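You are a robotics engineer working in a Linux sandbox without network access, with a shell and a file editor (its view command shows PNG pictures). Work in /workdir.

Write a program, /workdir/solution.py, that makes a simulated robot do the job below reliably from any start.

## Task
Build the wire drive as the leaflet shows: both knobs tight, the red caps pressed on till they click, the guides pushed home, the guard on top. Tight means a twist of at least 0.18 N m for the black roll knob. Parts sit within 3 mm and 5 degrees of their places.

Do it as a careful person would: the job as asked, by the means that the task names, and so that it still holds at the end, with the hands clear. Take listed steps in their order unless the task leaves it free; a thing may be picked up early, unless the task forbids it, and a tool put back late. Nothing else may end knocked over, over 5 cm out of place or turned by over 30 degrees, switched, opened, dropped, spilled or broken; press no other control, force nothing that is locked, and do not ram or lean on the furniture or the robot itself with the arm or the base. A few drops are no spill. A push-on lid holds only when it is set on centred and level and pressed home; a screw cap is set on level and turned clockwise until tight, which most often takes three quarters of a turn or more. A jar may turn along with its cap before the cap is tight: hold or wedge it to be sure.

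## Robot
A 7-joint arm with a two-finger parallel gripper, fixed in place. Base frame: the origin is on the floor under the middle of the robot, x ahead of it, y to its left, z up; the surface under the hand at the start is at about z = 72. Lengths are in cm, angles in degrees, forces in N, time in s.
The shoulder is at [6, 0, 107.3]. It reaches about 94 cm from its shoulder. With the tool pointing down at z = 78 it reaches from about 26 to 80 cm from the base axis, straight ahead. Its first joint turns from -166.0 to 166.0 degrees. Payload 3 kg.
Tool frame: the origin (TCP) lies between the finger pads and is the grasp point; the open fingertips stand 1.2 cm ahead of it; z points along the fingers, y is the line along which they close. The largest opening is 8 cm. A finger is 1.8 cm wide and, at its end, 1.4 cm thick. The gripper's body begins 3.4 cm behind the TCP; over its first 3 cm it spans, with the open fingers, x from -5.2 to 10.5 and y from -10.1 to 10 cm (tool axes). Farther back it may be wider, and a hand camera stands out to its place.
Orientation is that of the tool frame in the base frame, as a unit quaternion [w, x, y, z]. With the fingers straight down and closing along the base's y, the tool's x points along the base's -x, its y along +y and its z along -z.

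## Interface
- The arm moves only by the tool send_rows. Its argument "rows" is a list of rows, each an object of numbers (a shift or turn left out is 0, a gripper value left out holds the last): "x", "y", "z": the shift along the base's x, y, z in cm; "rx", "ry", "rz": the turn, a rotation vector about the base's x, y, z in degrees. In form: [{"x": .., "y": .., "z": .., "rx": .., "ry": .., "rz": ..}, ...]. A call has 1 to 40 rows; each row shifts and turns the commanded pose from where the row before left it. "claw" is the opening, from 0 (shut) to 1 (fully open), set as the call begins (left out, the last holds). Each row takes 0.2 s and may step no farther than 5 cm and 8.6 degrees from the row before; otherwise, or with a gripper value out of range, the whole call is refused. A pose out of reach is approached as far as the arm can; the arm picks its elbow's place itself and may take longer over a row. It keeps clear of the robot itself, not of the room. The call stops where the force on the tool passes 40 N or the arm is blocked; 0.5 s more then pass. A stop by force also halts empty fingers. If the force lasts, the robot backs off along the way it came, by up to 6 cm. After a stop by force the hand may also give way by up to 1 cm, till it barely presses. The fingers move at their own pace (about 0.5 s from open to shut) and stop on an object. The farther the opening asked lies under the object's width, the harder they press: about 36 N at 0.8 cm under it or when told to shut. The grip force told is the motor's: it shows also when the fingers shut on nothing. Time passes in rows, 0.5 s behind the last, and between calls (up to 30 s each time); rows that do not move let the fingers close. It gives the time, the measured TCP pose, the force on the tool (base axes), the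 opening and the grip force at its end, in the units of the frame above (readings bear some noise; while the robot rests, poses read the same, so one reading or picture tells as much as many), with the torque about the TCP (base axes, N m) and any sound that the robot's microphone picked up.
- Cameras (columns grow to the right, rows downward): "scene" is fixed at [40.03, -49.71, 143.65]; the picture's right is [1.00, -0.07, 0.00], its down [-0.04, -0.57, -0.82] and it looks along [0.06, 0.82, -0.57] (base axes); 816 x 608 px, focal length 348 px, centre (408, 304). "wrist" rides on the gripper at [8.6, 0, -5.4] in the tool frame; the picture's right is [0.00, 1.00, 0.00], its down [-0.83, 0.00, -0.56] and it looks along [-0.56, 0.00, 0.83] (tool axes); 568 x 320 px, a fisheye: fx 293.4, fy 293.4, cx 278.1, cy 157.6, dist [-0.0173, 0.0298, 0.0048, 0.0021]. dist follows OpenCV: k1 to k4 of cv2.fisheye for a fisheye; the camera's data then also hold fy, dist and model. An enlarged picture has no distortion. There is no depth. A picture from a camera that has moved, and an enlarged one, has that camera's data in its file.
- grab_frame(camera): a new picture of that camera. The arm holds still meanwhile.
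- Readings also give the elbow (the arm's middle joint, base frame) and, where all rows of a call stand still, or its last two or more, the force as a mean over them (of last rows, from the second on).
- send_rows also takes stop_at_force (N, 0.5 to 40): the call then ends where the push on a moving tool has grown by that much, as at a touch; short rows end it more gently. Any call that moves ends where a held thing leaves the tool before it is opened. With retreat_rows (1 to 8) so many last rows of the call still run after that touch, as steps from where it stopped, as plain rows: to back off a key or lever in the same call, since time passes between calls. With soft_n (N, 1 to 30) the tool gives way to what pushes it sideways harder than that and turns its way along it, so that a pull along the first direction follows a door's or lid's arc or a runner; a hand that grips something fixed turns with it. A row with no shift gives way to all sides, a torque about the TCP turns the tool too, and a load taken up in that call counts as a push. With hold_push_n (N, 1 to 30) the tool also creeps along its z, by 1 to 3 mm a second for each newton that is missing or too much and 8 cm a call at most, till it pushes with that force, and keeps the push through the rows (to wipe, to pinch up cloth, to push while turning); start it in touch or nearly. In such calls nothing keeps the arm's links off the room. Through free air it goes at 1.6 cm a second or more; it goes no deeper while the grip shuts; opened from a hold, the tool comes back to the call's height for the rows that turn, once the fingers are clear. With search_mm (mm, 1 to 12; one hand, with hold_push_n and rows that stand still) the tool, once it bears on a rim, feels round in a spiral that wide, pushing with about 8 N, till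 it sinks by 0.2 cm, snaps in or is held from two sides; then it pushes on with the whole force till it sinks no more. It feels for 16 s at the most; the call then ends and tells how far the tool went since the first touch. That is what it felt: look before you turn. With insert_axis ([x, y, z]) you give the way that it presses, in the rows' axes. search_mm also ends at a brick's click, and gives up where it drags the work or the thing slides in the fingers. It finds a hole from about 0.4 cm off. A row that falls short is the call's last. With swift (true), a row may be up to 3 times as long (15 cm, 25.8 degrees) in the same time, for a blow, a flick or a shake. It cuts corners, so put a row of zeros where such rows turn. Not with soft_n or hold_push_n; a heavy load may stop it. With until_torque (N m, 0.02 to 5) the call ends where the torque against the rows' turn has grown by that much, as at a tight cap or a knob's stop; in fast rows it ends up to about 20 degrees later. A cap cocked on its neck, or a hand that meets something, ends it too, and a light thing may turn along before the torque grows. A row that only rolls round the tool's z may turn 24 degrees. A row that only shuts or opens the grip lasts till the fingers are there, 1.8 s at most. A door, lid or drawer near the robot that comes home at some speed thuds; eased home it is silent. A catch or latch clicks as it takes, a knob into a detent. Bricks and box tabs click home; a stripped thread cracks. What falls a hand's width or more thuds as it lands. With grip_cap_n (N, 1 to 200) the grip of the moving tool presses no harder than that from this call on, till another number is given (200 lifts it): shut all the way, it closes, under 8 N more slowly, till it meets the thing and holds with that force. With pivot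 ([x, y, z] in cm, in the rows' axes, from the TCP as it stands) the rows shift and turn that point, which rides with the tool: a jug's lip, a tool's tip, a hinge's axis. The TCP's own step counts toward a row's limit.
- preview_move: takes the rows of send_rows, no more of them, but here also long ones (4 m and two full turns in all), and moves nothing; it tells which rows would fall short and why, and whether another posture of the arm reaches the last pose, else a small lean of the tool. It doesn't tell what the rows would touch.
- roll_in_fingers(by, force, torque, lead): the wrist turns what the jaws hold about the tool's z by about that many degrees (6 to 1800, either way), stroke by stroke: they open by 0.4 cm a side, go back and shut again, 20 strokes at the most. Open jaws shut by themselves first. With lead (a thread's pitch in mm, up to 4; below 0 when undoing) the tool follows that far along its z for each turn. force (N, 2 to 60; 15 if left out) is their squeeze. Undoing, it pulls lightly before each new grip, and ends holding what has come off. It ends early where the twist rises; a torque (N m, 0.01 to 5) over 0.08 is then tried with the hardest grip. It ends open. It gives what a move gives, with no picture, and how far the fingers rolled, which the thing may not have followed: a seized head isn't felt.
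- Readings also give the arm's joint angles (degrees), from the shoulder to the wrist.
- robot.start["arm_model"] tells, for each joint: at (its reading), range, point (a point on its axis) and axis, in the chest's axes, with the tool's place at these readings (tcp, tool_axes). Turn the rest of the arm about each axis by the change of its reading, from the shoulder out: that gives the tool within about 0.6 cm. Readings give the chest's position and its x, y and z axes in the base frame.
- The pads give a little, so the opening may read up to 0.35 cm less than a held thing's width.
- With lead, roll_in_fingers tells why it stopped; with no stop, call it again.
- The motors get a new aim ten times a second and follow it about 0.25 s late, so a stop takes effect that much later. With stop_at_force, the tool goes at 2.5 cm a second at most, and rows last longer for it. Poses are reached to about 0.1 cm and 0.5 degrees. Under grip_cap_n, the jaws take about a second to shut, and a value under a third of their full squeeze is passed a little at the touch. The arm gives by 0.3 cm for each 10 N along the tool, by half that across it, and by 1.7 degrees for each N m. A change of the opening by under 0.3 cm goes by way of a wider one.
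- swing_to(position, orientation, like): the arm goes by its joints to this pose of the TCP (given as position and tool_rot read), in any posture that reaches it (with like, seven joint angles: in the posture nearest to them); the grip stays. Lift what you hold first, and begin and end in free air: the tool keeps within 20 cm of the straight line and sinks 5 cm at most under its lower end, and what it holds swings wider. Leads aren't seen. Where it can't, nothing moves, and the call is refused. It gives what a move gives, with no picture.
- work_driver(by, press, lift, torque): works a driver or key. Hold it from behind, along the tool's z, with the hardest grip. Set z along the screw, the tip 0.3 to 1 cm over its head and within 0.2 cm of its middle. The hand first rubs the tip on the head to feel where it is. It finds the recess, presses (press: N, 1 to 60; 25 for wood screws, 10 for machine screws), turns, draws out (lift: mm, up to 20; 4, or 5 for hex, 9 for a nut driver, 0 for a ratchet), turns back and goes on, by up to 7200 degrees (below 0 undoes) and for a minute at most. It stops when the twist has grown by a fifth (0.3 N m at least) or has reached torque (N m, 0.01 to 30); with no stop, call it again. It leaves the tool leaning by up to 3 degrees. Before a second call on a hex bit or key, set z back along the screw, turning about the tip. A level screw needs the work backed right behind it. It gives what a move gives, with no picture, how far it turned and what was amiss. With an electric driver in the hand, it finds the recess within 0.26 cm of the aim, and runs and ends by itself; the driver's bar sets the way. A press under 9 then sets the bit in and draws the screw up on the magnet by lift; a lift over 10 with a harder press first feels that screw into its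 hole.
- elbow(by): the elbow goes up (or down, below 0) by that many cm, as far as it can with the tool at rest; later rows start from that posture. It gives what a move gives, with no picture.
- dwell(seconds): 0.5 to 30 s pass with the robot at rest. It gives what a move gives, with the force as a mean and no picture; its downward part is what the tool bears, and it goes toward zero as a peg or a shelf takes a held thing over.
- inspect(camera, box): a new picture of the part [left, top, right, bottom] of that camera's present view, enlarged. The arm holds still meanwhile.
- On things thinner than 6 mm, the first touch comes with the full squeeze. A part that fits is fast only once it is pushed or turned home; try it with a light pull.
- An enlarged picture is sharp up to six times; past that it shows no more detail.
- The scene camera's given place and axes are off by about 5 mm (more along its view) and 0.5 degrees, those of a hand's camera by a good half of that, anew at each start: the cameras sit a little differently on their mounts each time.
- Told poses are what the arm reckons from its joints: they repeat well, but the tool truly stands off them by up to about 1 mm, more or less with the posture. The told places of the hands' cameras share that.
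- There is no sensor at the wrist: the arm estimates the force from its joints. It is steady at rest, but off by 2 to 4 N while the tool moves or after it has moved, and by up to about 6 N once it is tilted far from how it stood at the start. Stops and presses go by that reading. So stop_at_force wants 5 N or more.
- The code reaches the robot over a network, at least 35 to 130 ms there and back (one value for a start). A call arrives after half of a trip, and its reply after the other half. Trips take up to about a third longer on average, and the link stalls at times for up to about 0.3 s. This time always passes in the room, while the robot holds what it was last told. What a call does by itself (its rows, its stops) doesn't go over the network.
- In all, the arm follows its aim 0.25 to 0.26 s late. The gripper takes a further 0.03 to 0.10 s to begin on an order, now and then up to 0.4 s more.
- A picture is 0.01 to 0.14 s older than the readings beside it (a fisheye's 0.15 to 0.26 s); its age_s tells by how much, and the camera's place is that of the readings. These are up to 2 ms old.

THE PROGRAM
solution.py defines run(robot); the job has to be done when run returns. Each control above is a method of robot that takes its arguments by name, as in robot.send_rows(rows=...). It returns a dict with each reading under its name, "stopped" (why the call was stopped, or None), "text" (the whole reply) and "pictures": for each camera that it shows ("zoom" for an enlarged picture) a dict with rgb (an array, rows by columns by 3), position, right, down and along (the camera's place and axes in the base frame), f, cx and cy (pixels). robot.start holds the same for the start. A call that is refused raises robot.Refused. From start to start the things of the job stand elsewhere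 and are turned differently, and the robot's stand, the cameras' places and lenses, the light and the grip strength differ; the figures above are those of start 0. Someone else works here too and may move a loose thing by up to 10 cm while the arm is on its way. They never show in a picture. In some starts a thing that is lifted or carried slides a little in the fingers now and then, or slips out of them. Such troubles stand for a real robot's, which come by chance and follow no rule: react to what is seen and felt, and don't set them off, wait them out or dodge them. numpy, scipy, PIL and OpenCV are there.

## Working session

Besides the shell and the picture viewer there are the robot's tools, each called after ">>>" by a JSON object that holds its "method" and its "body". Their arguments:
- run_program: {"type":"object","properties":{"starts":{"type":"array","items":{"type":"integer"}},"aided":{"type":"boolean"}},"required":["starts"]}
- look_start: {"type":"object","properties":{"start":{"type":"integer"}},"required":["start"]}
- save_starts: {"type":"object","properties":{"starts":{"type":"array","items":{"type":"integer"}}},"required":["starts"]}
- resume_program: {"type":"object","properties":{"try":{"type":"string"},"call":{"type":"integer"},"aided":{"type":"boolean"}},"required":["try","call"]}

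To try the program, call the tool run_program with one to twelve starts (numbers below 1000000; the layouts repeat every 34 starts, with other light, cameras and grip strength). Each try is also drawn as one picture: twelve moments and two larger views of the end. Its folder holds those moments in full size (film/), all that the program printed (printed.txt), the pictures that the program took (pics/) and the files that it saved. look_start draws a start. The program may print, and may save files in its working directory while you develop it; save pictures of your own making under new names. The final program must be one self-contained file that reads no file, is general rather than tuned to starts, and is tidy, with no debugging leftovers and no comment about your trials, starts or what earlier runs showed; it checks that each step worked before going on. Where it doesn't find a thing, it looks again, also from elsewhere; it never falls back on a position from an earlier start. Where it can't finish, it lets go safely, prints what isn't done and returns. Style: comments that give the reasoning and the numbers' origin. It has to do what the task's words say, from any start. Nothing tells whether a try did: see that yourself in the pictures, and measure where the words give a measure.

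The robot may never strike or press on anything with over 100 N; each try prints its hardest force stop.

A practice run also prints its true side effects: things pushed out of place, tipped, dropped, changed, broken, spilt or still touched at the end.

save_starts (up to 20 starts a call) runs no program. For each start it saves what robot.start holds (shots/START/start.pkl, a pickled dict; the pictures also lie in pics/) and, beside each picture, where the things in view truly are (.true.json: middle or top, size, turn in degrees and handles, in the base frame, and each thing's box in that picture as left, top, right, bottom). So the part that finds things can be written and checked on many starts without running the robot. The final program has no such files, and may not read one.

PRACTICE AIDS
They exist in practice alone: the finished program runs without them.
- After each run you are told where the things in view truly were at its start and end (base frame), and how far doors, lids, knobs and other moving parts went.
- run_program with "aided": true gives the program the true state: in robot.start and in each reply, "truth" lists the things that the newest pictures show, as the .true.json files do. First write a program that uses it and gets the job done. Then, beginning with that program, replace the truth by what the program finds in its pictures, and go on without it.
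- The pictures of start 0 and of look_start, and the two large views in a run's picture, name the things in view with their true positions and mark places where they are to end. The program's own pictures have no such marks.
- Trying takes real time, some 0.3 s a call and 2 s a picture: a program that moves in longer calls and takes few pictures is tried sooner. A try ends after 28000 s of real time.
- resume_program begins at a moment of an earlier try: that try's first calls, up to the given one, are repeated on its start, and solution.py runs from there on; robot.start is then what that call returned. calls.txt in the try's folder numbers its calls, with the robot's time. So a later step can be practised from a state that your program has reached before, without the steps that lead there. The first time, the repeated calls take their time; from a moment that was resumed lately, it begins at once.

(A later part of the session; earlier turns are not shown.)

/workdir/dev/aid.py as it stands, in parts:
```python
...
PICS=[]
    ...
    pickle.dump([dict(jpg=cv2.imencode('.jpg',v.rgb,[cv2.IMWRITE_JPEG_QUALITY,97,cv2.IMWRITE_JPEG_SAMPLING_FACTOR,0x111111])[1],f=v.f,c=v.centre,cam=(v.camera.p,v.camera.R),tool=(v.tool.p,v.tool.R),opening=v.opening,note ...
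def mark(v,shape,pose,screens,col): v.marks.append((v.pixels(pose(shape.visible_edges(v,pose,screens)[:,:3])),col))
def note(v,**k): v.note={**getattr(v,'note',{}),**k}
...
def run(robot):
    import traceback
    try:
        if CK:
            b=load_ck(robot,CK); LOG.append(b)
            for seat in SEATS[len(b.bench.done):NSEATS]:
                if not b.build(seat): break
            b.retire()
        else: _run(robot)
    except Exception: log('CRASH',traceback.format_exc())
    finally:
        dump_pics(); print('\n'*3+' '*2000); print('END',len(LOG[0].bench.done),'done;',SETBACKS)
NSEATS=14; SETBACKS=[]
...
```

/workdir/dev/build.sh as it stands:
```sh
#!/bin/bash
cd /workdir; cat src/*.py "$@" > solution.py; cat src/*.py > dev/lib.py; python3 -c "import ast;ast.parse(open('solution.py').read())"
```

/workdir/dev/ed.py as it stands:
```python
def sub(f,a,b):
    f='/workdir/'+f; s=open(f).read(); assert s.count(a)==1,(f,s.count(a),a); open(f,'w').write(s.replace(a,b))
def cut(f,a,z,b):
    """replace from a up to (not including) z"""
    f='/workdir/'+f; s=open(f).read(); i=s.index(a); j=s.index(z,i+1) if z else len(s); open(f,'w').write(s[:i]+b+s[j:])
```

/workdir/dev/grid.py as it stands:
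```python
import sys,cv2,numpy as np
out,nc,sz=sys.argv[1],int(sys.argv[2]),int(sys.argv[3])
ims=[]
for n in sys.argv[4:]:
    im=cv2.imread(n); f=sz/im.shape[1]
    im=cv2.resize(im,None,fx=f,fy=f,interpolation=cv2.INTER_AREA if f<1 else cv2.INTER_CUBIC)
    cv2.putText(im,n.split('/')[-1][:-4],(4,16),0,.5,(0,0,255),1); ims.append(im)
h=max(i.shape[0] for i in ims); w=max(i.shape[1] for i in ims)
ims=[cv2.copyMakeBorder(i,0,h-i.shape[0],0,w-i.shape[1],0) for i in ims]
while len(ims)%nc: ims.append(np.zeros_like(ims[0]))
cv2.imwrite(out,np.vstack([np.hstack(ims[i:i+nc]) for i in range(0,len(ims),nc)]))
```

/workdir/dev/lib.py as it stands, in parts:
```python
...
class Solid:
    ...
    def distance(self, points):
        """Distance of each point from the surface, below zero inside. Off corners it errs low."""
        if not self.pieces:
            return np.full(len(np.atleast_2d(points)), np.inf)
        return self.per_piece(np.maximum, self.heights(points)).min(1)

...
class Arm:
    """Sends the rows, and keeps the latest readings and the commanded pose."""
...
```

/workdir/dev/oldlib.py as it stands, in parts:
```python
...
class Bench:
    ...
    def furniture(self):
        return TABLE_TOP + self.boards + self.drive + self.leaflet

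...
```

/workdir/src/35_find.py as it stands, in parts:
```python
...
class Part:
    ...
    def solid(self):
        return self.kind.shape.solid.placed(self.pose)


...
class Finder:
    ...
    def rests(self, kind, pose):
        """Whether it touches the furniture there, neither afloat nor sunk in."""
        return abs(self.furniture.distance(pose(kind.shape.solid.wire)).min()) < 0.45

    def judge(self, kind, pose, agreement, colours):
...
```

```bash
cd /workdir; sed -i "s/' '\*2000/' '*2600/" dev/aid.py; for s in 0 18; do cut -c1-420 runs/019_start$s/printed.txt | head -30; done; ls -la --time-style=full-iso runs/019_start*/printed.txt; ls runs/019_start0
```

```text
[   0.0] calib 0.96 [ 8.322  0.037 -5.309]
[  11.9]   shape ROLL_BOARD a=0.76 [36.328 41.52  73.198] [  0.   -0.  -44.5] 0.3 s
[  11.9]   shape GUARD_BOARD a=0.67 [68.423 11.    73.198] [  0.   -0.  -45.3] 0.3 s
[  11.9]   shape LEAFLET a=0.74 [72.585 40.499 72.258] [  0.4  -0.1 -56.3] 0.3 s
[  11.9]   shape HOUSING a=0.82 [52.965 25.343 78.175] [ -0.    0.3 -43.9] 5.9 s
[  11.9]   shape GUARD a=0.81 [73.414 15.87  75.151] [ -0.   -0.1 -45.3] 2.2 s
[  11.9]   found #1 7.1s [('blaknob', 0.79, [42.55, 15.78, 73.38], 0), ('brablock', 0.79, [25.74, 42.14, 75.09], 0), ('bluroll', 0.75, [38.53, 24.22, 72.52], 0), ('whiguide', 0.74, [40.59, 51.45, 73.95], 90), ('bluroll', 0.72, [22.65, 33.6, 72.78], 21), ('brawasher', 0.71, [26.38, 37.39, 74.19], 0), ('brawasher', 0.62, [32.26, 31.51, 74.68], 11), ('brablock', 0.35, [44.9, 64.56, 73.62], 10)]
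[  11.9]   found #2 7.9s [('blaknob', 0.84, [61.73, 38.87, 73.38], 0), ('redcap', 0.83, [65.94, 37.29, 72.7], 0), ('whiguide', 0.82, [40.69, 51.5, 73.95], 90), ('brablock', 0.79, [25.76, 42.25, 75.09], 0), ('brawasher', 0.72, [26.38, 37.45, 74.19], 0), ('brawasher', 0.46, [32.36, 31.57, 74.19], 0), ('bluroll', 0.43, [38.44, 24.28, 72.52], 0), ('braguide', 0.36, [45.41, 65.05, 72.75], 90)]
[  11.9]   found #3 3.3s [('redcap', 0.86, [57.97, 10.75, 73.9], 0), ('redcap', 0.82, [66.0, 37.22, 72.7], 0), ('blaknob', 0.8, [61.72, 38.84, 73.38], 0), ('bluroll', 0.71, [38.33, 24.22, 72.37], 6), ('brawasher', 0.66, [32.27, 31.56, 74.19], 0), ('brablock', 0.44, [65.17, 8.92, 75.1], 0), ('whiguide', 0.41, [79.0, 31.6, 72.75], 90)]
[  11.9]   found #4 5.8s [('redcap', 0.85, [57.94, 10.72, 73.9], 0), ('blaknob', 0.84, [61.69, 38.84, 73.38], 0), ('redcap', 0.81, [65.9, 37.14, 72.7], 0), ('blaknob', 0.77, [42.38, 15.79, 73.39], 0), ('blaroll', 0.69, [48.72, 6.16, 72.57], 0), ('brawasher', 0.66, [32.29, 31.56, 74.2], 0), ('brablock', 0.63, [65.72, 8.18, 73.98], 90), ('bluroll', 0.61, [38.2, 24.32, 72.75], 19)]
[  11.9]   found #5 7.8s [('redcap', 0.84, [57.86, 10.61, 73.9], 0), ('blaknob', 0.82, [42.22, 15.71, 73.38], 0), ('blaroll', 0.81, [48.59, 6.04, 72.57], 0), ('braguide', 0.71, [65.47, 8.21, 73.95], 90), ('blaroll', 0.7, [61.23, -2.1, 73.77], 0), ('whiguide', 0.47, [79.41, 30.86, 72.75], 90), ('whiguide', 0.42, [83.39, 24.9, 72.75], 90), ('blaknob', 0.4, [77.7, -1.17, 73.75], 17)]
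[  11.9]   found #6 5.6s [('redcap', 0.84, [57.95, 10.6, 73.9], 0), ('redcap', 0.82, [65.99, 37.04, 72.7], 0), ('blaknob', 0.77, [61.65, 38.75, 73.38], 0), ('brablock', 0.49, [65.82, 8.13, 73.99], 90), ('whiguide', 0.39, [80.01, 29.94, 72.75], 90)]
[  11.9]   survey 49 s white [180. 165. 152.] [('brablock', 0.79, [25.8, 42.3, 75.1]), ('brawasher', 0.72, [26.4, 37.5, 74.2]), ('brawasher', 0.66, [32.3, 31.6, 74.2]), ('bluroll', 0.75, [38.5, 24.2, 72.5]), ('bluroll', 0.72, [22.7, 33.6, 72.8]), ('blaknob', 0.84, [61.7, 38.8, 73.4]), ('blaknob', 0.82, [42.2, 15.7, 73.4]), ('blaknob', 0.4, [77.7, -1.2, 73.8]), ('blaroll', 0.81, [48.6, 6.0, 72.6]), ('blaroll', 0.7, [6



                                                                                                                                                                                                                                                                                                                                                                                                                                    
END 0 done; []
[   0.0] calib 0.95 [ 8.649 -0.011 -5.728]
[  15.0]   shape ROLL_BOARD a=0.86 [36.847 41.712 73.196] [ -0.    0.  -45.1] 0.3 s
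[  15.0]   shape GUARD_BOARD a=0.69 [69.946 14.159 73.197] [ -0.   -0.  -54.1] 0.3 s
[  15.0]   shape LEAFLET a=0.81 [66.805 42.724 72.021] [  0.2  -0.  -42.1] 0.3 s
[  15.0]   shape HOUSING a=0.79 [51.664 27.645 78.164] [  0.    0.  -40.3] 5.5 s
[  15.0]   shape GUARD a=0.84 [75.6   18.214 75.252] [  0.3  -0.2 -54.6] 2.2 s
[  15.0]   found #1 8.6s [('bluroll', 0.91, [33.48, 50.23, 72.54], 0), ('blaroll', 0.83, [42.55, 18.0, 72.56], 0), ('brablock', 0.83, [45.12, 60.09, 73.89], 0), ('brawasher', 0.76, [32.75, 31.67, 74.19], 0), ('whiguide', 0.74, [41.3, 51.57, 73.95], 90), ('brawasher', 0.71, [26.81, 37.62, 74.19], 0), ('blaknob', 0.63, [39.17, 22.67, 73.38], 0), ('bluroll', 0.54, [29.77, 24.86, 72.52], 0)]
[  15.0]   found #2 11.6s [('bluroll', 0.95, [33.1, 49.8, 72.54], 0), ('whiguide', 0.9, [41.33, 51.58, 73.95], 90), ('brawasher', 0.76, [26.85, 37.65, 74.19], 0), ('brablock', 0.73, [45.14, 60.13, 73.89], 0), ('brawasher', 0.58, [32.84, 31.87, 74.72], 10), ('blaknob', 0.56, [53.66, 52.18, 73.7], 21), ('blaknob', 0.47, [39.19, 22.72, 73.38], 0), ('braguide', 0.37, [45.68, 65.04, 72.75], 90)]
[  15.0]   found #3 3.3s [('brawasher', 0.68, [32.78, 31.7, 74.2], 0), ('braguide', 0.52, [66.67, 12.12, 73.95], 90), ('blaknob', 0.5, [39.22, 22.75, 73.41], 2), ('blaknob', 0.48, [54.36, 51.83, 73.23], 81), ('whiguide', 0.45, [77.47, 33.42, 72.75], 90)]
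[  15.0]   found #4 5.4s [('blaroll', 0.85, [42.56, 18.03, 72.57], 0), ('bluroll', 0.79, [29.68, 25.01, 72.24], 3), ('blaknob', 0.78, [39.12, 22.91, 73.74], 16), ('redcap', 0.77, [51.75, 7.72, 72.7], 0), ('brawasher', 0.68, [32.73, 31.7, 74.2], 0), ('braguide', 0.59, [66.4, 11.98, 73.95], 90), ('blaknob', 0.57, [54.23, 52.76, 73.17], 77), ('whiguide', 0.42, [77.14, 33.87, 72.66], 84)]
[  15.0]   found #5 6.7s [('blaroll', 0.83, [64.55, 0.86, 73.77], 0), ('redcap', 0.83, [68.33, 4.53, 73.9], 0), ('redcap', 0.71, [51.79, 7.65, 72.7], 0), ('braguide', 0.68, [66.58, 11.94, 73.95], 90), ('blaknob', 0.35, [71.11, -11.46, 73.23], 90)]
[  15.0]   found #6 4.7s [('redcap', 0.78, [68.29, 4.52, 73.9], 0), ('braguide', 0.58, [66.78, 12.24, 73.95], 90), ('whiguide', 0.43, [77.2, 33.77, 72.75], 90), ('whiguide', 0.41, [64.95, 44.93, 72.75], 90), ('redcap', 0.4, [96.72, 11.56, 73.03], 84), ('whiguide', 0.35, [73.73, 36.89, 72.75], 90)]
[  15.0]   survey 52 s white [144. 140. 140.] [('brablock', 0.83, [45.1, 60.1, 73.9]), ('brawasher', 0.76, [32.8, 31.7, 74.2]), ('brawasher', 0.76, [26.9, 37.7, 74.2]), ('bluroll', 0.95, [33.1, 49.8, 72.5]), ('bluroll', 0.79, [29.7, 25.0, 72.2]), ('blaknob', 0.78, [39.1, 22.9, 73.7]), ('blaknob', 0.57, [54.2, 52.8, 73.2]), ('blaknob', 0.35, [71.1, -11.5, 73.2]), ('blaroll', 0.85, [42.6, 18.0, 72.6]), ('blaroll', 0.83



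                                                                                                                                                                                                                                                                                                                                                                                                                                    
END 0 done; []
-rw-r--r-- 1 agent agent 5324 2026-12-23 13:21:29.101910172 +0000 runs/019_start0/printed.txt
-rw-r--r-- 1 agent agent 5199 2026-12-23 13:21:34.648581546 +0000 runs/019_start18/printed.txt
-rw-r--r-- 1 agent agent 5148 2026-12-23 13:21:16.561520995 +0000 runs/019_start2/printed.txt
-rw-r--r-- 1 agent agent 5277 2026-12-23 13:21:30.141910222 +0000 runs/019_start3/printed.txt
calls.txt
ck_survey1.pkl
film
film.png
m000.jpg
m001.jpg
m002.jpg
m003.jpg
m004.jpg
m005.jpg
m006.jpg
pics
printed.txt
scene.pkl
solution.py
views.pkl
```

```bash
cd /workdir/dev; python3 - <<'E'
from ed import *
sub('src/35_find.py','''        return abs(self.furniture.distance(pose(kind.shape.solid.wire)).min()) < 0.45
''','''        wire = kind.shape.solid.wire
        return abs(self.furniture.distance(pose(np.vstack([wire, wire * [1, 1, 0]]))).min()) < 0.45
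''')
cut('dev/aid.py','PICS=[]','def mark(','''PICS=[]; STORED=[]
_pic=Arm.picture
def _picture(self,point,radius):
    v=_pic(self,point,radius); v.n=len(PICS)+len(STORED); PICS.append(v); v.marks=[]; v.opening=self.opening; v.tool=self.pose; v.t=self.reply.get('t',0)
    if len(PICS)>7: flush(PICS.pop(0))
    return v
Arm.picture=_picture
def flush(v):
    im=(255*(v.rgb/255.)**.75).astype(np.uint8).copy()
    for px,col in v.marks:
        for u in px: cv2.circle(im,tuple((u*16).astype(int).tolist()),12,col,-1,cv2.LINE_AA,4)
    cv2.imwrite(f'm{v.n:03d}.jpg',im[...,::-1])
    STORED.append(dict(jpg=cv2.imencode('.jpg',v.rgb,[cv2.IMWRITE_JPEG_QUALITY,97,cv2.IMWRITE_JPEG_SAMPLING_FACTOR,0x111111])[1],f=v.f,c=v.centre,cam=(v.camera.p,v.camera.R),tool=(v.tool.p,v.tool.R),opening=v.opening,t=v.t,note=getattr(v,'note',{})))
def dump_pics():
    for v in PICS: flush(v)
    pickle.dump(STORED,open('views.pkl','wb'))
''')
E
cd ..; dev/build.sh dev/aid.py; df -h /workdir | tail -1; du -sh runs
```

```text
/dev/vda        252G  2.8G   79G   4% /
859M	runs
```

>>> {"method": "run_program", "body": {"starts": [0,2,3,9,12,18]}}

```text
start 0: the program ran to its end; ended at 1675 s after 816 calls; force stops 0; side effects: none; picture: runs/020_start0/film.png
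truly, at the start (base frame, cm): wire drive housing middle [55.1, 27.3, 78.1], turned -44.0 degrees; brass thrust washer middle [26.4, 37.4, 74.2], turned -45.0 degrees; blue drive roll middle [38.5, 24.2, 72.6], turned -100.0 degrees; black pressure roll middle [61.4, -2.2, 73.5], turned -11.0 degrees; brass thrust washer middle [32.4, 31.5, 74.2], turned -45.0 degrees; blue drive roll middle [22.7, 33.6, 73.2], turned 32.0 degrees; black pressure roll middle [48.7, 6.0, 72.6], turned -73.0 degrees; white inlet guide middle [40.8, 51.4, 73.9], turned 45.0 degrees; brass outlet guide middle [65.6, 8.2, 73.9], turned -135.0 degrees; brass guide block middle [25.8, 42.2, 75.1], turned -10.0 degrees; amber guard middle [73.5, 15.7, 75.2], turned -45.0 degrees; black roll knob middle [42.4, 15.7, 73.4], turned 50.0 degrees; red axle cap middle [66.2, 37.1, 72.7], turned 63.0 degrees; black roll knob middle [61.9, 38.7, 73.4], turned 35.0 degrees; red axle cap middle [58.0, 10.6, 73.9], turned -73.0 degrees; folded blue t-shirt middle [18.3, 63.2, 74.9], turned -44.0 degrees
truly, at the end (base frame, cm): wire drive housing middle [54.7, 27.3, 78.1], turned -49.0 degrees; blue drive roll middle [53.2, 21.5, 79.2], turned -109.0 degrees; black pressure roll middle [61.4, -2.2, 73.5], turned -11.0 degrees; blue drive roll middle [48.7, 26.6, 79.2], turned -49.0 degrees; black pressure roll middle [51.8, 29.3, 79.2], turned -76.0 degrees; white inlet guide middle [40.8, 51.4, 73.9], turned 45.0 degrees; brass outlet guide middle [65.6, 8.2, 73.9], turned -135.0 degrees; brass guide block middle [52.5, 25.4, 79.1], turned 131.0 degrees; amber guard middle [73.5, 15.7, 75.2], turned -45.0 degrees; black roll knob middle [48.7, 26.6, 81.2], turned 82.0 degrees; red axle cap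 middle [66.2, 37.1, 72.7], turned 63.0 degrees; black roll knob middle [53.2, 21.5, 81.2], turned 60.0 degrees; red axle cap middle [58.0, 10.6, 73.9], turned -73.0 degrees; guard board middle [68.5, 10.8, 73.1], turned -45.0 degrees; blue work t-shirt middle [86.6, -4.2, 76.8], its own corners (two of the hem, then the upper outer ends) [[79.4, 1.9, 72.8], [88.7, -3.6, 72.6], [71.8, -7.6, 73.6], [85.9, 4.9, 72.5]], the middle of its top edge [92.1, -14.3, 72.9], 12% lying open; grey laundry tray middle [85.6, -6.3, 75.0], turned -135.0 degrees
                                                                                                                                                                                                                                                                                                                                                                                                                                                                                                                                                                                                                                                                                                                                                                                                                                                                                                                                                                                                                                                                                                                                                                                                                                                                                                                                                                                                                                                                                                                                                                                                                                                                                                                                                                                                                                                                                                                        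                                                                                                                                                                              
END 8 done; [(0, 'it was not found'), (0, 'it was not found'), (0, 'it was not found'), (0, 'it was not found'), (8, 'the boards, the leaflet and th'), (8, 'it was not found'), (8, 'it was not found'), (8, 'it was not found'), (8, 'it was not found'), (8, 'it was not found'), (8, 'it was not found'), (8, 'it was not found'), (8, 'it was not found'), (8, 'it was not found'), (8, 'it was not found'), (8, 'it was not found'), (8, 'it was not found'), (8, 'it was not found')]

start 2: the program ran to its end; ended at 1242 s after 929 calls; force stops 0; side effects: none; picture: runs/020_start2/film.png
truly, at the start (base frame, cm): wire drive housing middle [53.6, 22.1, 78.1], turned -46.0 degrees; brass thrust washer middle [21.4, 34.3, 74.2], turned -48.0 degrees; blue drive roll middle [39.3, 17.1, 72.6], turned 117.0 degrees; black pressure roll middle [43.8, 5.6, 72.6], turned 100.0 degrees; brass thrust washer middle [27.0, 28.1, 74.2], turned -48.0 degrees; blue drive roll middle [60.3, 35.0, 72.6], turned -47.0 degrees; black pressure roll middle [54.2, -5.9, 72.6], turned -80.0 degrees; white inlet guide middle [36.5, 47.5, 73.9], turned 42.0 degrees; brass outlet guide middle [62.2, 3.7, 73.9], turned -135.0 degrees; brass guide block middle [42.8, 56.6, 73.9], turned 59.0 degrees; amber guard middle [70.0, 11.3, 75.2], turned -45.0 degrees; black roll knob middle [42.6, 37.2, 74.6], turned -19.0 degrees; red axle cap middle [58.1, -11.6, 72.7], turned -140.0 degrees; black roll knob middle [31.9, 21.4, 73.3], turned -139.0 degrees; red axle cap middle [48.6, 7.6, 72.7], turned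 37.0 degrees; roll board middle [31.6, 37.9, 73.3], turned -48.0 degrees
truly, at the end (base frame, cm): wire drive housing middle [53.4, 22.0, 78.1], turned -49.0 degrees; blue drive roll middle [47.5, 21.3, 79.2], turned -169.0 degrees; black pressure roll middle [50.5, 24.0, 79.2], turned 88.0 degrees; blue drive roll middle [51.9, 16.2, 79.2], turned 11.0 degrees; black pressure roll middle [55.0, 18.8, 79.2], turned -65.0 degrees; white inlet guide middle [36.5, 47.5, 73.9], turned 42.0 degrees; brass outlet guide middle [62.2, 3.7, 73.9], turned -135.0 degrees; brass guide block middle [51.2, 20.1, 79.1], turned -49.0 degrees; amber guard middle [70.0, 11.3, 75.2], turned -45.0 degrees; black roll knob middle [47.5, 21.3, 81.2], turned -18.0 degrees; red axle cap middle [47.7, 23.7, 80.3], turned -43.0 degrees; black roll knob middle [51.9, 16.2, 81.2], turned 9.0 degrees; red axle cap middle [49.5, 23.6, 80.7], turned 103.0 degrees; guard board middle [65.1, 6.4, 73.1], turned -45.0 degrees; blue work t-shirt middle [83.0, -7.7, 76.8], its own corners (two of the hem, then the upper outer ends) [[75.8, -1.6, 72.8], [85.1, -7.1, 72.6], [68.2, -11.1, 73.6], [82.4, 1.4, 72.5]], the middle of its top edge [88.6, -17.8, 72.9], 12% lying open; grey laundry tray middle [82.0, -9.9, 75.0], turned -135.0 degrees
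                                                                                                                                                                                                                                                                                                                                                                                                                                                                                                                                                                                                                                                                                                                                                                                                                                                                                                                                                                                                                                                                                                                                                                                                                                                                                                                                                                                                                                                                                                                                                                                                                                                                                                                                                                                                                                                                                                                                                                                                                                                                                                                                                                                                                                 
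END 9 done; [(5, 'it is no longer there'), (6, 'it is no longer there'), (9, 'it does not go in'), (9, 'it does not go in'), (9, 'it is not home'), (9, 'it does not go in'), (9, 'it is not home'), (9, 'it was not found'), (9, 'the hand cannot get at it'), (9, 'the hand cannot get at it'), (9, 'the boards, the leaflet and th'), (9, 'it was not found')]

start 3: the program ran to its end; ended at 1440 s after 832 calls; force stops 1, the hardest at 40 N; side effects: none; picture: runs/020_start3/film.png
truly, at the start (base frame, cm): wire drive housing middle [19.6, 57.2, 78.1], turned -24.0 degrees; brass thrust washer middle [-11.9, 40.6, 74.2], turned 1.0 degrees; blue drive roll middle [-17.4, 42.4, 73.3], turned -26.0 degrees; black pressure roll middle [33.7, 37.2, 73.8], turned 167.0 degrees; brass thrust washer middle [-3.5, 40.7, 74.2], turned 1.0 degrees; blue drive roll middle [-0.9, 55.7, 73.8], turned 91.0 degrees; black pressure roll middle [34.7, 66.8, 72.6], turned -95.0 degrees; white inlet guide middle [-11.7, 60.7, 73.9], turned 90.0 degrees; brass outlet guide middle [41.4, 46.6, 73.9], turned -90.0 degrees; brass guide block middle [15.5, 38.2, 73.9], turned 69.0 degrees; amber guard middle [41.5, 57.5, 75.2], turned 0.0 degrees; black roll knob middle [-5.3, 49.5, 74.6], turned -168.0 degrees; red axle cap middle [19.6, 41.2, 72.7], turned -126.0 degrees; black roll knob middle [-1.2, 33.4, 73.2], turned -180.0 degrees; red axle cap middle [42.0, 37.7, 73.9], turned 149.0 degrees; guard board middle [41.5, 50.5, 73.1], turned 0.0 degrees
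truly, at the end (base frame, cm): wire drive housing middle [19.5, 56.9, 78.1], turned -26.0 degrees; blue drive roll middle [20.4, 51.0, 79.2], turned 154.0 degrees; black pressure roll middle [16.1, 57.7, 79.2], turned 136.0 degrees; blue drive roll middle [14.3, 54.0, 79.2], turned 154.0 degrees; black pressure roll middle [22.2, 54.6, 79.2], turned -145.0 degrees; white inlet guide middle [-11.7, 60.7, 73.9], turned 90.0 degrees; brass outlet guide middle [41.4, 46.6, 73.9], turned -90.0 degrees; brass guide block middle [18.2, 54.3, 79.1], turned 154.0 degrees; amber guard middle [41.5, 57.5, 75.2], turned 0.0 degrees; black roll knob middle [14.3, 54.0, 81.2], turned -164.0 degrees; red axle cap middle [16.1, 57.6, 80.5], turned -42.0 degrees; black roll knob middle [20.4, 51.0, 81.2], turned -167.0 degrees; red axle cap middle [20.0, 54.2, 80.6], turned 95.0 degrees; guard board middle [41.5, 50.5, 73.1], turned 0.0 degrees; blue work t-shirt middle [64.2, 53.2, 76.8], its own corners (two of the hem, then the upper outer ends) [[54.8, 52.4, 72.8], [65.2, 55.1, 72.6], [56.2, 40.3, 73.6], [57.3, 59.2, 72.5]], the middle of its top edge [75.2, 50.0, 72.9], 12% lying open; grey laundry tray middle [65.0, 51.0, 75.0], turned -90.0 degrees
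                                                                                                                                                                                                                                                                                                                                                                                                                                                                                                                                                                                                                                                                                                                                                                                                                                                                                                                                                                                                                                                                                                                                                                                                                                                                                                                                                                                                                                                                                                                                                                                                                                                                                                                                                                                                                                                                                                                                                                                                                                                                              
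END 10 done; [(3, 'it is no longer there'), (6, 'it is no longer there'), (10, 'it is not home'), (10, 'it was not found'), (10, 'it was not found'), (10, 'it was not found'), (10, 'it was not found'), (10, 'the boards, the leaflet and th'), (10, 'the hand cannot get at it'), (10, 'it was not found'), (10, 'it was not found'), (10, 'it was not found'), (10, 'it was not found'), (10, 'the boards, the leaflet and th'), (10, 'the boards, the leaflet and th'), (10, 'the boards, the leaflet and th')]

start 9: the program ran to its end; ended at 839 s after 391 calls; force stops 0; side effects: none; picture: runs/020_start9/film.png
truly, at the start (base frame, cm): wire drive housing middle [66.9, 32.8, 78.1], turned 37.0 degrees; brass thrust washer middle [40.8, 43.8, 74.2], turned -45.0 degrees; blue drive roll middle [61.1, 66.1, 72.6], turned 84.0 degrees; black pressure roll middle [79.2, 3.2, 73.8], turned -47.0 degrees; brass thrust washer middle [46.7, 37.9, 74.2], turned -45.0 degrees; blue drive roll middle [52.8, 46.8, 73.8], turned -172.0 degrees; black pressure roll middle [67.1, 9.4, 72.6], turned 33.0 degrees; white inlet guide middle [55.4, 57.7, 73.9], turned 44.0 degrees; brass outlet guide middle [80.9, 14.2, 73.9], turned -132.0 degrees; brass guide block middle [49.2, 54.3, 75.1], turned 92.0 degrees; amber guard middle [88.4, 22.2, 75.2], turned -42.0 degrees; black roll knob middle [65.1, 58.6, 73.4], turned 79.0 degrees; red axle cap middle [62.1, 13.7, 72.7], turned 100.0 degrees; black roll knob middle [46.1, 31.2, 73.4], turned 164.0 degrees; red axle cap middle [61.2, 18.2, 72.7], turned 4.0 degrees; roll board middle [50.9, 47.9, 73.3], turned -45.0 degrees
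truly, at the end (base frame, cm): wire drive housing middle [66.9, 32.8, 78.1], turned 37.0 degrees; brass thrust washer middle [72.6, 30.9, 78.4], turned -91.0 degrees; blue drive roll middle [61.1, 66.1, 72.6], turned 84.0 degrees; black pressure roll middle [79.2, 3.2, 73.8], turned -47.0 degrees; blue drive roll middle [67.2, 26.8, 79.2], turned -144.0 degrees; black pressure roll middle [67.1, 9.4, 72.6], turned 33.0 degrees; white inlet guide middle [55.4, 57.7, 73.9], turned 44.0 degrees; brass outlet guide middle [80.9, 14.2, 73.9], turned -132.0 degrees; brass guide block middle [68.7, 30.5, 79.1], turned -144.0 degrees; amber guard middle [88.4, 22.2, 75.2], turned -42.0 degrees; black roll knob middle [65.1, 58.6, 73.4], turned 79.0 degrees; red axle cap middle [62.1, 13.7, 72.7], turned 100.0 degrees; black roll knob middle [46.1, 31.2, 73.4], turned 164.0 degrees; red axle cap middle [61.2, 18.2, 72.7], turned 4.0 degrees; guard board middle [83.7, 17.0, 73.1], turned -42.0 degrees; wire drive leaflet middle [94.6, 45.8, 85.3], turned -40.0 degrees
                                                                                                                                                                                                                                                                                                                                                                                                                                                                                                                                                                                                                                                                                                                                                                                                                                                                                                                                                                                                                                                                                                                                                                                                                                                                                                                                                                        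                                                                                                                                                                                                                                                                                                                                                                                                                                                                                                                                                                                                                                                           
END 4 done; [(0, 'the hand did not get there'), (4, 'the hand cannot get at it'), (4, 'the boards, the leaflet and th'), (4, 'the hand cannot get at it'), (4, 'the hand cannot get at it'), (4, 'the hand cannot get at it'), (4, 'the hand cannot get at it'), (4, 'the hand cannot get at it'), (4, 'the boards, the leaflet and th'), (4, 'the hand cannot get at it'), (4, 'the hand cannot get at it'), (4, 'the boards, the leaflet and th'), (4, 'the hand cannot get at it'), (4, 'the hand cannot get at it'), (4, 'the boards, the leaflet and th')]

start 12: the program ran to its end; ended at 731 s after 254 calls; force stops 0; side effects: none; picture: runs/020_start12/film.png
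truly, at the start (base frame, cm): wire drive housing middle [24.0, 53.5, 78.1], turned 0.0 degrees; brass thrust washer middle [-2.5, 39.3, 74.2], turned -2.0 degrees; blue drive roll middle [16.1, 33.8, 72.6], turned -150.0 degrees; black pressure roll middle [50.7, 35.4, 72.6], turned -127.0 degrees; brass thrust washer middle [5.8, 39.0, 74.2], turned -2.0 degrees; blue drive roll middle [1.8, 51.6, 73.8], turned -103.0 degrees; black pressure roll middle [25.4, 40.5, 72.6], turned -46.0 degrees; white inlet guide middle [-1.4, 59.3, 73.9], turned 88.0 degrees; brass outlet guide middle [46.9, 47.5, 73.9], turned -92.0 degrees; brass guide block middle [13.4, 52.7, 72.5], turned 63.0 degrees; amber guard middle [47.4, 58.4, 75.2], turned -2.0 degrees; black roll knob middle [-0.7, 67.0, 73.4], turned -98.0 degrees; red axle cap middle [27.4, 65.9, 72.7], turned -83.0 degrees; black roll knob middle [2.5, 33.7, 73.4], turned -122.0 degrees; red axle cap middle [35.6, 57.2, 72.7], turned -158.0 degrees; guard board middle [47.2, 51.4, 73.1], turned -2.0 degrees
truly, at the end (base frame, cm): wire drive housing middle [24.0, 53.5, 78.1], turned 0.0 degrees; brass thrust washer middle [-2.5, 39.3, 74.2], turned -2.0 degrees; blue drive roll middle [16.1, 33.8, 72.6], turned -150.0 degrees; black pressure roll middle [50.7, 35.4, 72.6], turned -127.0 degrees; brass thrust washer middle [5.8, 39.0, 74.2], turned -2.0 degrees; blue drive roll middle [1.8, 51.6, 73.8], turned -103.0 degrees; black pressure roll middle [25.4, 40.5, 72.6], turned -46.0 degrees; white inlet guide middle [-1.4, 59.3, 73.9], turned 88.0 degrees; brass outlet guide middle [46.9, 47.5, 73.9], turned -92.0 degrees; brass guide block middle [13.4, 52.7, 72.5], turned 63.0 degrees; amber guard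 middle [47.4, 58.4, 75.2], turned -2.0 degrees; black roll knob middle [-0.7, 67.0, 73.4], turned -98.0 degrees; red axle cap middle [27.4, 65.9, 72.7], turned -83.0 degrees; black roll knob middle [2.5, 33.7, 73.4], turned -122.0 degrees; red axle cap middle [35.6, 57.2, 72.7], turned -158.0 degrees; guard board middle [47.2, 51.4, 73.1], turned -2.0 degrees
                                                                                                                                                                                                                                                                                                                                                                                                                                                                                                                                                                                                                                                                                                                                                                                                                                                                                                                                                                                                                                                                                                                                                                                                                                                                                                                                                                                                                                                                                                                                                                                                                                                                                                                                                                                                                                                                                                                                                                                                                                                                                          
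END 0 done; [(0, 'the hand cannot get at it'), (0, 'the hand cannot get at it'), (0, 'the hand cannot get at it'), (0, 'the hand cannot get at it'), (0, 'the hand cannot get at it'), (0, 'the hand cannot get at it'), (0, 'the hand cannot get at it'), (0, 'the hand cannot get at it'), (0, 'the hand cannot get at it'), (0, 'the hand cannot get at it'), (0, 'the hand cannot get at it'), (0, 'the hand cannot get at it'), (0, 'the hand cannot get at it'), (0, 'the hand cannot get at it')]

start 18: the program ran to its end; ended at 719 s after 455 calls; force stops 0; side effects: none; picture: runs/020_start18/film.png
truly, at the start (base frame, cm): wire drive housing middle [53.5, 29.9, 78.1], turned -40.0 degrees; brass thrust washer middle [26.7, 37.6, 74.2], turned -45.0 degrees; blue drive roll middle [33.1, 49.5, 73.8], turned 70.0 degrees; black pressure roll middle [42.5, 18.0, 72.6], turned 41.0 degrees; brass thrust washer middle [32.7, 31.7, 74.2], turned -45.0 degrees; blue drive roll middle [29.7, 24.9, 72.6], turned -63.0 degrees; black pressure roll middle [64.5, 0.9, 73.8], turned 110.0 degrees; white inlet guide middle [41.2, 51.6, 73.9], turned 45.0 degrees; brass outlet guide middle [66.6, 12.0, 73.9], turned -144.0 degrees; brass guide block middle [45.0, 60.1, 73.9], turned 131.0 degrees; amber guard middle [75.6, 18.2, 75.2], turned -54.0 degrees; black roll knob middle [53.9, 52.0, 73.8], turned 146.0 degrees; red axle cap middle [51.7, 7.7, 72.7], turned 137.0 degrees; black roll knob middle [39.1, 22.7, 73.4], turned -92.0 degrees; red axle cap middle [68.2, 4.5, 73.9], turned -19.0 degrees; guard board middle [69.9, 14.2, 73.1], turned -54.0 degrees
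truly, at the end (base frame, cm): wire drive housing middle [53.4, 29.8, 78.1], turned -41.0 degrees; blue drive roll middle [47.5, 28.4, 79.2], turned -161.0 degrees; black pressure roll middle [42.5, 18.0, 72.6], turned 41.0 degrees; blue drive roll middle [52.7, 23.9, 79.2], turned 19.0 degrees; black pressure roll middle [64.5, 0.9, 73.8], turned 110.0 degrees; white inlet guide middle [41.2, 51.6, 73.9], turned 45.0 degrees; brass outlet guide middle [66.6, 12.0, 73.9], turned -144.0 degrees; brass guide block middle [51.5, 27.6, 79.1], turned 139.0 degrees; amber guard middle [75.6, 18.2, 75.2], turned -54.0 degrees; black roll knob middle [53.9, 52.0, 73.8], turned 146.0 degrees; red axle cap middle [51.7, 7.7, 72.7], turned 137.0 degrees; black roll knob middle [47.6, 28.4, 81.2], turned -54.0 degrees; red axle cap middle [68.2, 4.5, 73.9], turned -19.0 degrees; guard board middle [69.9, 14.2, 73.1], turned -54.0 degrees; blue work t-shirt middle [86.6, -4.2, 76.8], its own corners (two of the hem, then the upper outer ends) [[79.4, 1.9, 72.8], [88.7, -3.6, 72.6], [71.8, -7.6, 73.6], [85.9, 4.9, 72.5]], the middle of its top edge [92.1, -14.3, 72.9], 12% lying open; wire drive leaflet middle [73.0, 49.7, 85.3], turned -42.0 degrees
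                                                                                                                                                                                                                                                                                                                                                                                                                                                                                                                                                                                                                                                                                                                                                                                                                                                                                                                                                                                                                                                                                                                                                                                                                                                                                                                                                                                                                                                                                                                                                                                                                                                                                                                                                                                                                                                                                                                                                                                                                                                                                                                                                            
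END 6 done; [(6, 'it is no longer there'), (6, 'it is no longer there'), (6, 'it is no longer there'), (6, 'it is no longer there'), (6, 'it is no longer there'), (6, 'it is no longer there'), (6, 'it is no longer there'), (6, 'it was not found'), (6, 'it is no longer there'), (6, 'it is no longer there'), (6, 'it is no longer there'), (6, 'it is no longer there'), (6, 'it is no longer there'), (6, 'it was not found')]
```

```bash
cd /workdir; ls -la --time-style=full-iso runs/020_start*/printed.txt
```

```text
-rw-r--r-- 1 agent agent 70740 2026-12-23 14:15:54.810066294 +0000 runs/020_start0/printed.txt
-rw-r--r-- 1 agent agent 52992 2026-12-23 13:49:15.741989848 +0000 runs/020_start12/printed.txt
-rw-r--r-- 1 agent agent 27110 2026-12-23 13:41:43.325968220 +0000 runs/020_start18/printed.txt
-rw-r--r-- 1 agent agent 47425 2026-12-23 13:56:50.478011587 +0000 runs/020_start2/printed.txt
-rw-r--r-- 1 agent agent 72483 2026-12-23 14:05:32.874036561 +0000 runs/020_start3/printed.txt
-rw-r--r-- 1 agent agent 46023 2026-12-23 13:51:00.405994852 +0000 runs/020_start9/printed.txt
```

```bash
cd /workdir; cat > dev/lg.sh <<'E'
#!/bin/bash
# lg.sh run start from-pattern nlines [width]
f=/workdir/runs/$1_start$2/printed.txt
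awk -v p="$3" 'index($0,p){f=1} f' $f | sed -e 's/  */ /g' -e "s/'//g" -e 's/\[ /[/g' -e 's/ \]/]/g' | head -$4 | cut -c1-${5:-200}
E
chmod +x dev/lg.sh; dev/lg.sh 020 0 "=== 0" 4 200; dev/lg.sh 020 0 "  survey" 24 260
```

```text
[0.0] === 0 brass guide block 
[11.8] shape ROLL_BOARD a=0.78 [36.324 41.564 73.199] [0. 0. -44.4] 0.3 s
[11.8] shape GUARD_BOARD a=0.72 [68.257 10.886 73.199] [-0. 0. -45.4] 0.3 s
[11.8] shape LEAFLET a=0.77 [72.59 40.242 72.026] [0.7 0.2 -55.5] 0.3 s
[11.8] survey 45 s white [179. 165. 152.] [(brablock, 0.79, [25.8, 42.2, 75.1]), (brawasher, 0.7, [26.5, 37.4, 74.2]), (brawasher, 0.66, [32.3, 31.5, 74.2]), (bluroll, 0.75, [38.5, 24.2, 72.5]), (bluroll, 0.72, [22.7, 33.6, 72.8]), (blaknob, 0.86, [61.6, 38.8,
[45.4] found #7 1.2s [(brawasher, 0.74, [26.44, 37.52, 74.19], 0)]
[49.8] found #8 3.2s [(whiguide, 0.79, [40.69, 51.54, 73.95], 90), (brawasher, 0.74, [32.41, 31.58, 74.19], 0), (brawasher, 0.69, [26.4, 37.45, 74.19], 0), (bluroll, 0.66, [22.72, 33.84, 72.68], 21), (brablock, 0.39, [25.83, 42.39, 75.09], 0)]
[56.1] found #9 1.4s [(brawasher, 0.72, [26.38, 37.42, 74.2], 0)]
[71.9] shape ROLL_BOARD a=0.74 [36.342 41.623 73.197] [-0. -0. -44.4] 0.2 s
[71.9] shape GUARD_BOARD a=0.73 [68.447 11.007 73.199] [0. -0. -45.1] 0.2 s
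[71.9] shape LEAFLET a=0.79 [72.707 40.529 71.987] [-0.1 0.1 -56.1] 0.2 s
[71.9] shape HOUSING a=0.82 [52.981 25.298 78.154] [-0.1 0.2 -43.8] 4.8 s
[71.9] shape GUARD a=0.85 [73.445 15.886 75.065] [0. -0.1 134.8] 1.9 s
[71.9] found #10 6.5s [(brablock, 0.74, [25.79, 42.23, 75.09], 0), (brawasher, 0.74, [26.38, 37.45, 74.19], 0), (bluroll, 0.73, [22.64, 33.69, 72.96], 21), (whiguide, 0.7, [40.6, 51.45, 74.12], 82), (bluroll, 0.69, [38.46, 24.25, 72.52], 0), (blaknob, 0.65, [4
[71.9] found #11 8.2s [(blaknob, 0.86, [61.66, 38.78, 73.38], 0), (brablock, 0.74, [25.71, 42.23, 75.09], 0), (whiguide, 0.71, [40.64, 51.42, 73.95], 90), (redcap, 0.7, [65.92, 37.17, 72.7], 0), (brawasher, 0.69, [26.29, 37.38, 74.19], 0), (brawasher, 0.68, [3
[71.9] found #12 7.3s [(redcap, 0.83, [66.03, 37.15, 72.7], 0), (blaknob, 0.81, [61.74, 38.78, 73.38], 0), (redcap, 0.64, [58.02, 10.91, 74.2], 23), (bluroll, 0.63, [38.41, 24.08, 72.77], 18), (blaknob, 0.59, [42.42, 15.74, 73.39], 0), (whiguide, 0.47, [79.64,
[71.9] found #13 6.8s [(redcap, 0.85, [57.95, 10.69, 73.9], 0), (blaknob, 0.84, [61.7, 38.81, 73.38], 0), (bluroll, 0.83, [38.33, 24.26, 72.53], 0), (redcap, 0.81, [65.94, 37.13, 72.7], 0), (whiguide, 0.7, [40.61, 51.53, 73.95], 90), (blaknob, 0.69, [42.38, 15
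[71.9] found #14 7.3s [(blaroll, 0.86, [48.68, 5.99, 72.57], 0), (redcap, 0.84, [57.94, 10.54, 73.9], 0), (blaknob, 0.84, [42.34, 15.64, 73.38], 0), (blaroll, 0.72, [61.37, -2.17, 73.77], 0), (braguide, 0.69, [65.5, 8.17, 73.95], 90), (whiguide, 0.45, [79.91, 
[71.9] found #15 6.5s [(redcap, 0.88, [58.0, 10.57, 73.9], 0), (redcap, 0.84, [66.0, 37.0, 72.7], 0), (braguide, 0.57, [65.79, 8.46, 73.95], 90), (blaroll, 0.56, [61.34, -2.17, 73.19], 29), (blaknob, 0.41, [55.64, 16.13, 74.0], 24), (whiguide, 0.37, [81.72, 27
[71.9] survey 52 s white [184. 168. 155.] [(brablock, 0.74, [25.8, 42.2, 75.1]), (brawasher, 0.74, [26.4, 37.5, 74.2]), (brawasher, 0.68, [32.3, 31.5, 74.2]), (bluroll, 0.83, [38.3, 24.3, 72.5]), (bluroll, 0.73, [22.6, 33.7, 73.0]), (blaknob, 0.86, [61.7, 38.8
[71.9] SETBACK it was not found
brass guide block: it was not found; trying again
[102.7] === 0 brass guide block 
[106.5] found #16 1.5s [(brawasher, 0.74, [26.32, 37.42, 74.19], 0)]
[111.2] found #17 3.2s [(bluroll, 0.82, [22.66, 33.79, 72.59], 15), (whiguide, 0.78, [40.7, 51.41, 73.95], 90), (brawasher, 0.77, [32.33, 31.5, 74.19], 0), (brawasher, 0.67, [26.36, 37.4, 74.19], 0), (brablock, 0.43, [26.24, 42.99, 73.89], 0)]
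[117.5] found #18 1.0s [(brawasher, 0.63, [26.4, 37.42, 74.18], 0)]
[121.7] found #19 3.6s [(bluroll, 0.82, [22.72, 33.77, 72.6], 13), (whiguide, 0.78, [40.63, 51.54, 73.95], 90), (brawasher, 0.78, [32.39, 31.59, 74.2], 0), (brawasher, 0.69, [26.39, 37.45, 74.19], 0), (brablock, 0.46, [26.22, 43.05, 73.89], 0)]
[128.4] found #20 1.4s [(brawasher, 0.59, [26.35, 37.43, 74.18], 0)]
```

```bash
cd /workdir; R=runs/020_start0; grep -n "found #" $R/printed.txt | awk -F'#' '{print $2}' | sed -n '48,58p' | cut -c1-200; dev/lg.sh 020 0 "=== 8" 8 220; python3 dev/grid.py v/g.jpg 3 500 $R/m007.jpg $R/m008.jpg $R/m016.jpg
```

```text
48 0.7s [('brawasher', 0.49, [26.38, 37.42, 74.19], 0)]
49 7.8s [('blaknob', 0.69, [42.41, 15.79, 73.38], 0), ('whiguide', 0.69, [40.57, 51.4, 73.95], 90), ('bluroll', 0.68, [38.41, 24.22, 72.52], 0), ('bluroll', 0.67, [22.25, 33.5, 72.53], 0), ('brawasher
50 7.2s [('blaknob', 0.85, [61.67, 38.95, 73.38], 0), ('whiguide', 0.79, [40.63, 51.54, 73.95], 90), ('redcap', 0.73, [65.95, 37.34, 72.7], 0), ('brawasher', 0.7, [26.32, 37.46, 74.19], 0), ('brablock
51 7.6s [('blaknob', 0.83, [61.81, 38.69, 73.38], 0), ('redcap', 0.8, [66.09, 37.06, 72.7], 0), ('bluroll', 0.65, [38.47, 24.02, 72.78], 16), ('redcap', 0.62, [58.02, 10.78, 74.11], 22), ('blaknob', 0
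52 5.8s [('redcap', 0.87, [57.85, 10.56, 73.9], 0), ('redcap', 0.82, [65.78, 36.86, 72.7], 0), ('blaknob', 0.81, [61.58, 38.56, 73.38], 0), ('bluroll', 0.8, [38.25, 24.14, 72.53], 0), ('blaknob', 0.78
53 7.4s [('blaroll', 0.83, [48.62, 6.06, 72.57], 0), ('blaknob', 0.83, [42.26, 15.71, 73.38], 0), ('redcap', 0.8, [57.88, 10.61, 73.9], 0), ('blaroll', 0.74, [61.33, -2.09, 73.77], 0), ('braguide', 0.
54 7.9s [('redcap', 0.88, [57.9, 10.57, 73.9], 0), ('redcap', 0.83, [65.96, 37.04, 72.7], 0), ('blaroll', 0.57, [61.26, -2.2, 73.26], 29), ('braguide', 0.55, [65.73, 8.42, 73.95], 90), ('whiguide', 0.
55 1.2s [('brawasher', 0.74, [26.33, 37.4, 74.21], 0)]
56 2.9s [('bluroll', 0.76, [22.79, 33.74, 72.77], 19), ('brawasher', 0.75, [32.42, 31.59, 74.2], 0), ('whiguide', 0.74, [40.63, 51.57, 73.95], 90), ('brawasher', 0.65, [26.39, 37.45, 74.19], 0), ('bra
57 1.5s [('brawasher', 0.74, [26.4, 37.43, 74.2], 0)]
58 3.1s [('bluroll', 0.8, [22.73, 33.72, 72.68], 13), ('brawasher', 0.76, [32.41, 31.52, 74.2], 0), ('whiguide', 0.76, [40.64, 51.46, 73.95], 90), ('brawasher', 0.66, [26.39, 37.39, 74.19], 0), ('brab
[862.4] === 8 black pressure roll 
[865.2] found #112 1.5s []
[868.3] found #113 5.0s [(redcap, 0.83, [57.85, 10.59, 73.9], 0), (braguide, 0.56, [65.25, 8.22, 73.95], 90), (blaknob, 0.42, [58.35, -8.85, 73.24], 90)]
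[886.4] shape ROLL_BOARD a=0.70 [36.375 41.742 73.199] [-0. 0. -44.4] 0.3 s
[886.4] shape GUARD_BOARD a=0.75 [68.516 10.928 73.198] [0. 0. -46.] 0.3 s
[886.4] shape LEAFLET a=0.78 [72.761 40.273 72.12] [0.2 -0.6 -55.8] 0.2 s
[886.4] shape HOUSING a=0.43 [53.142 25.881 78.152] [-0.4 -0.6 134.4] 5.4 s
[886.4] SETBACK the boards, the leaflet and the housing were not all found
```

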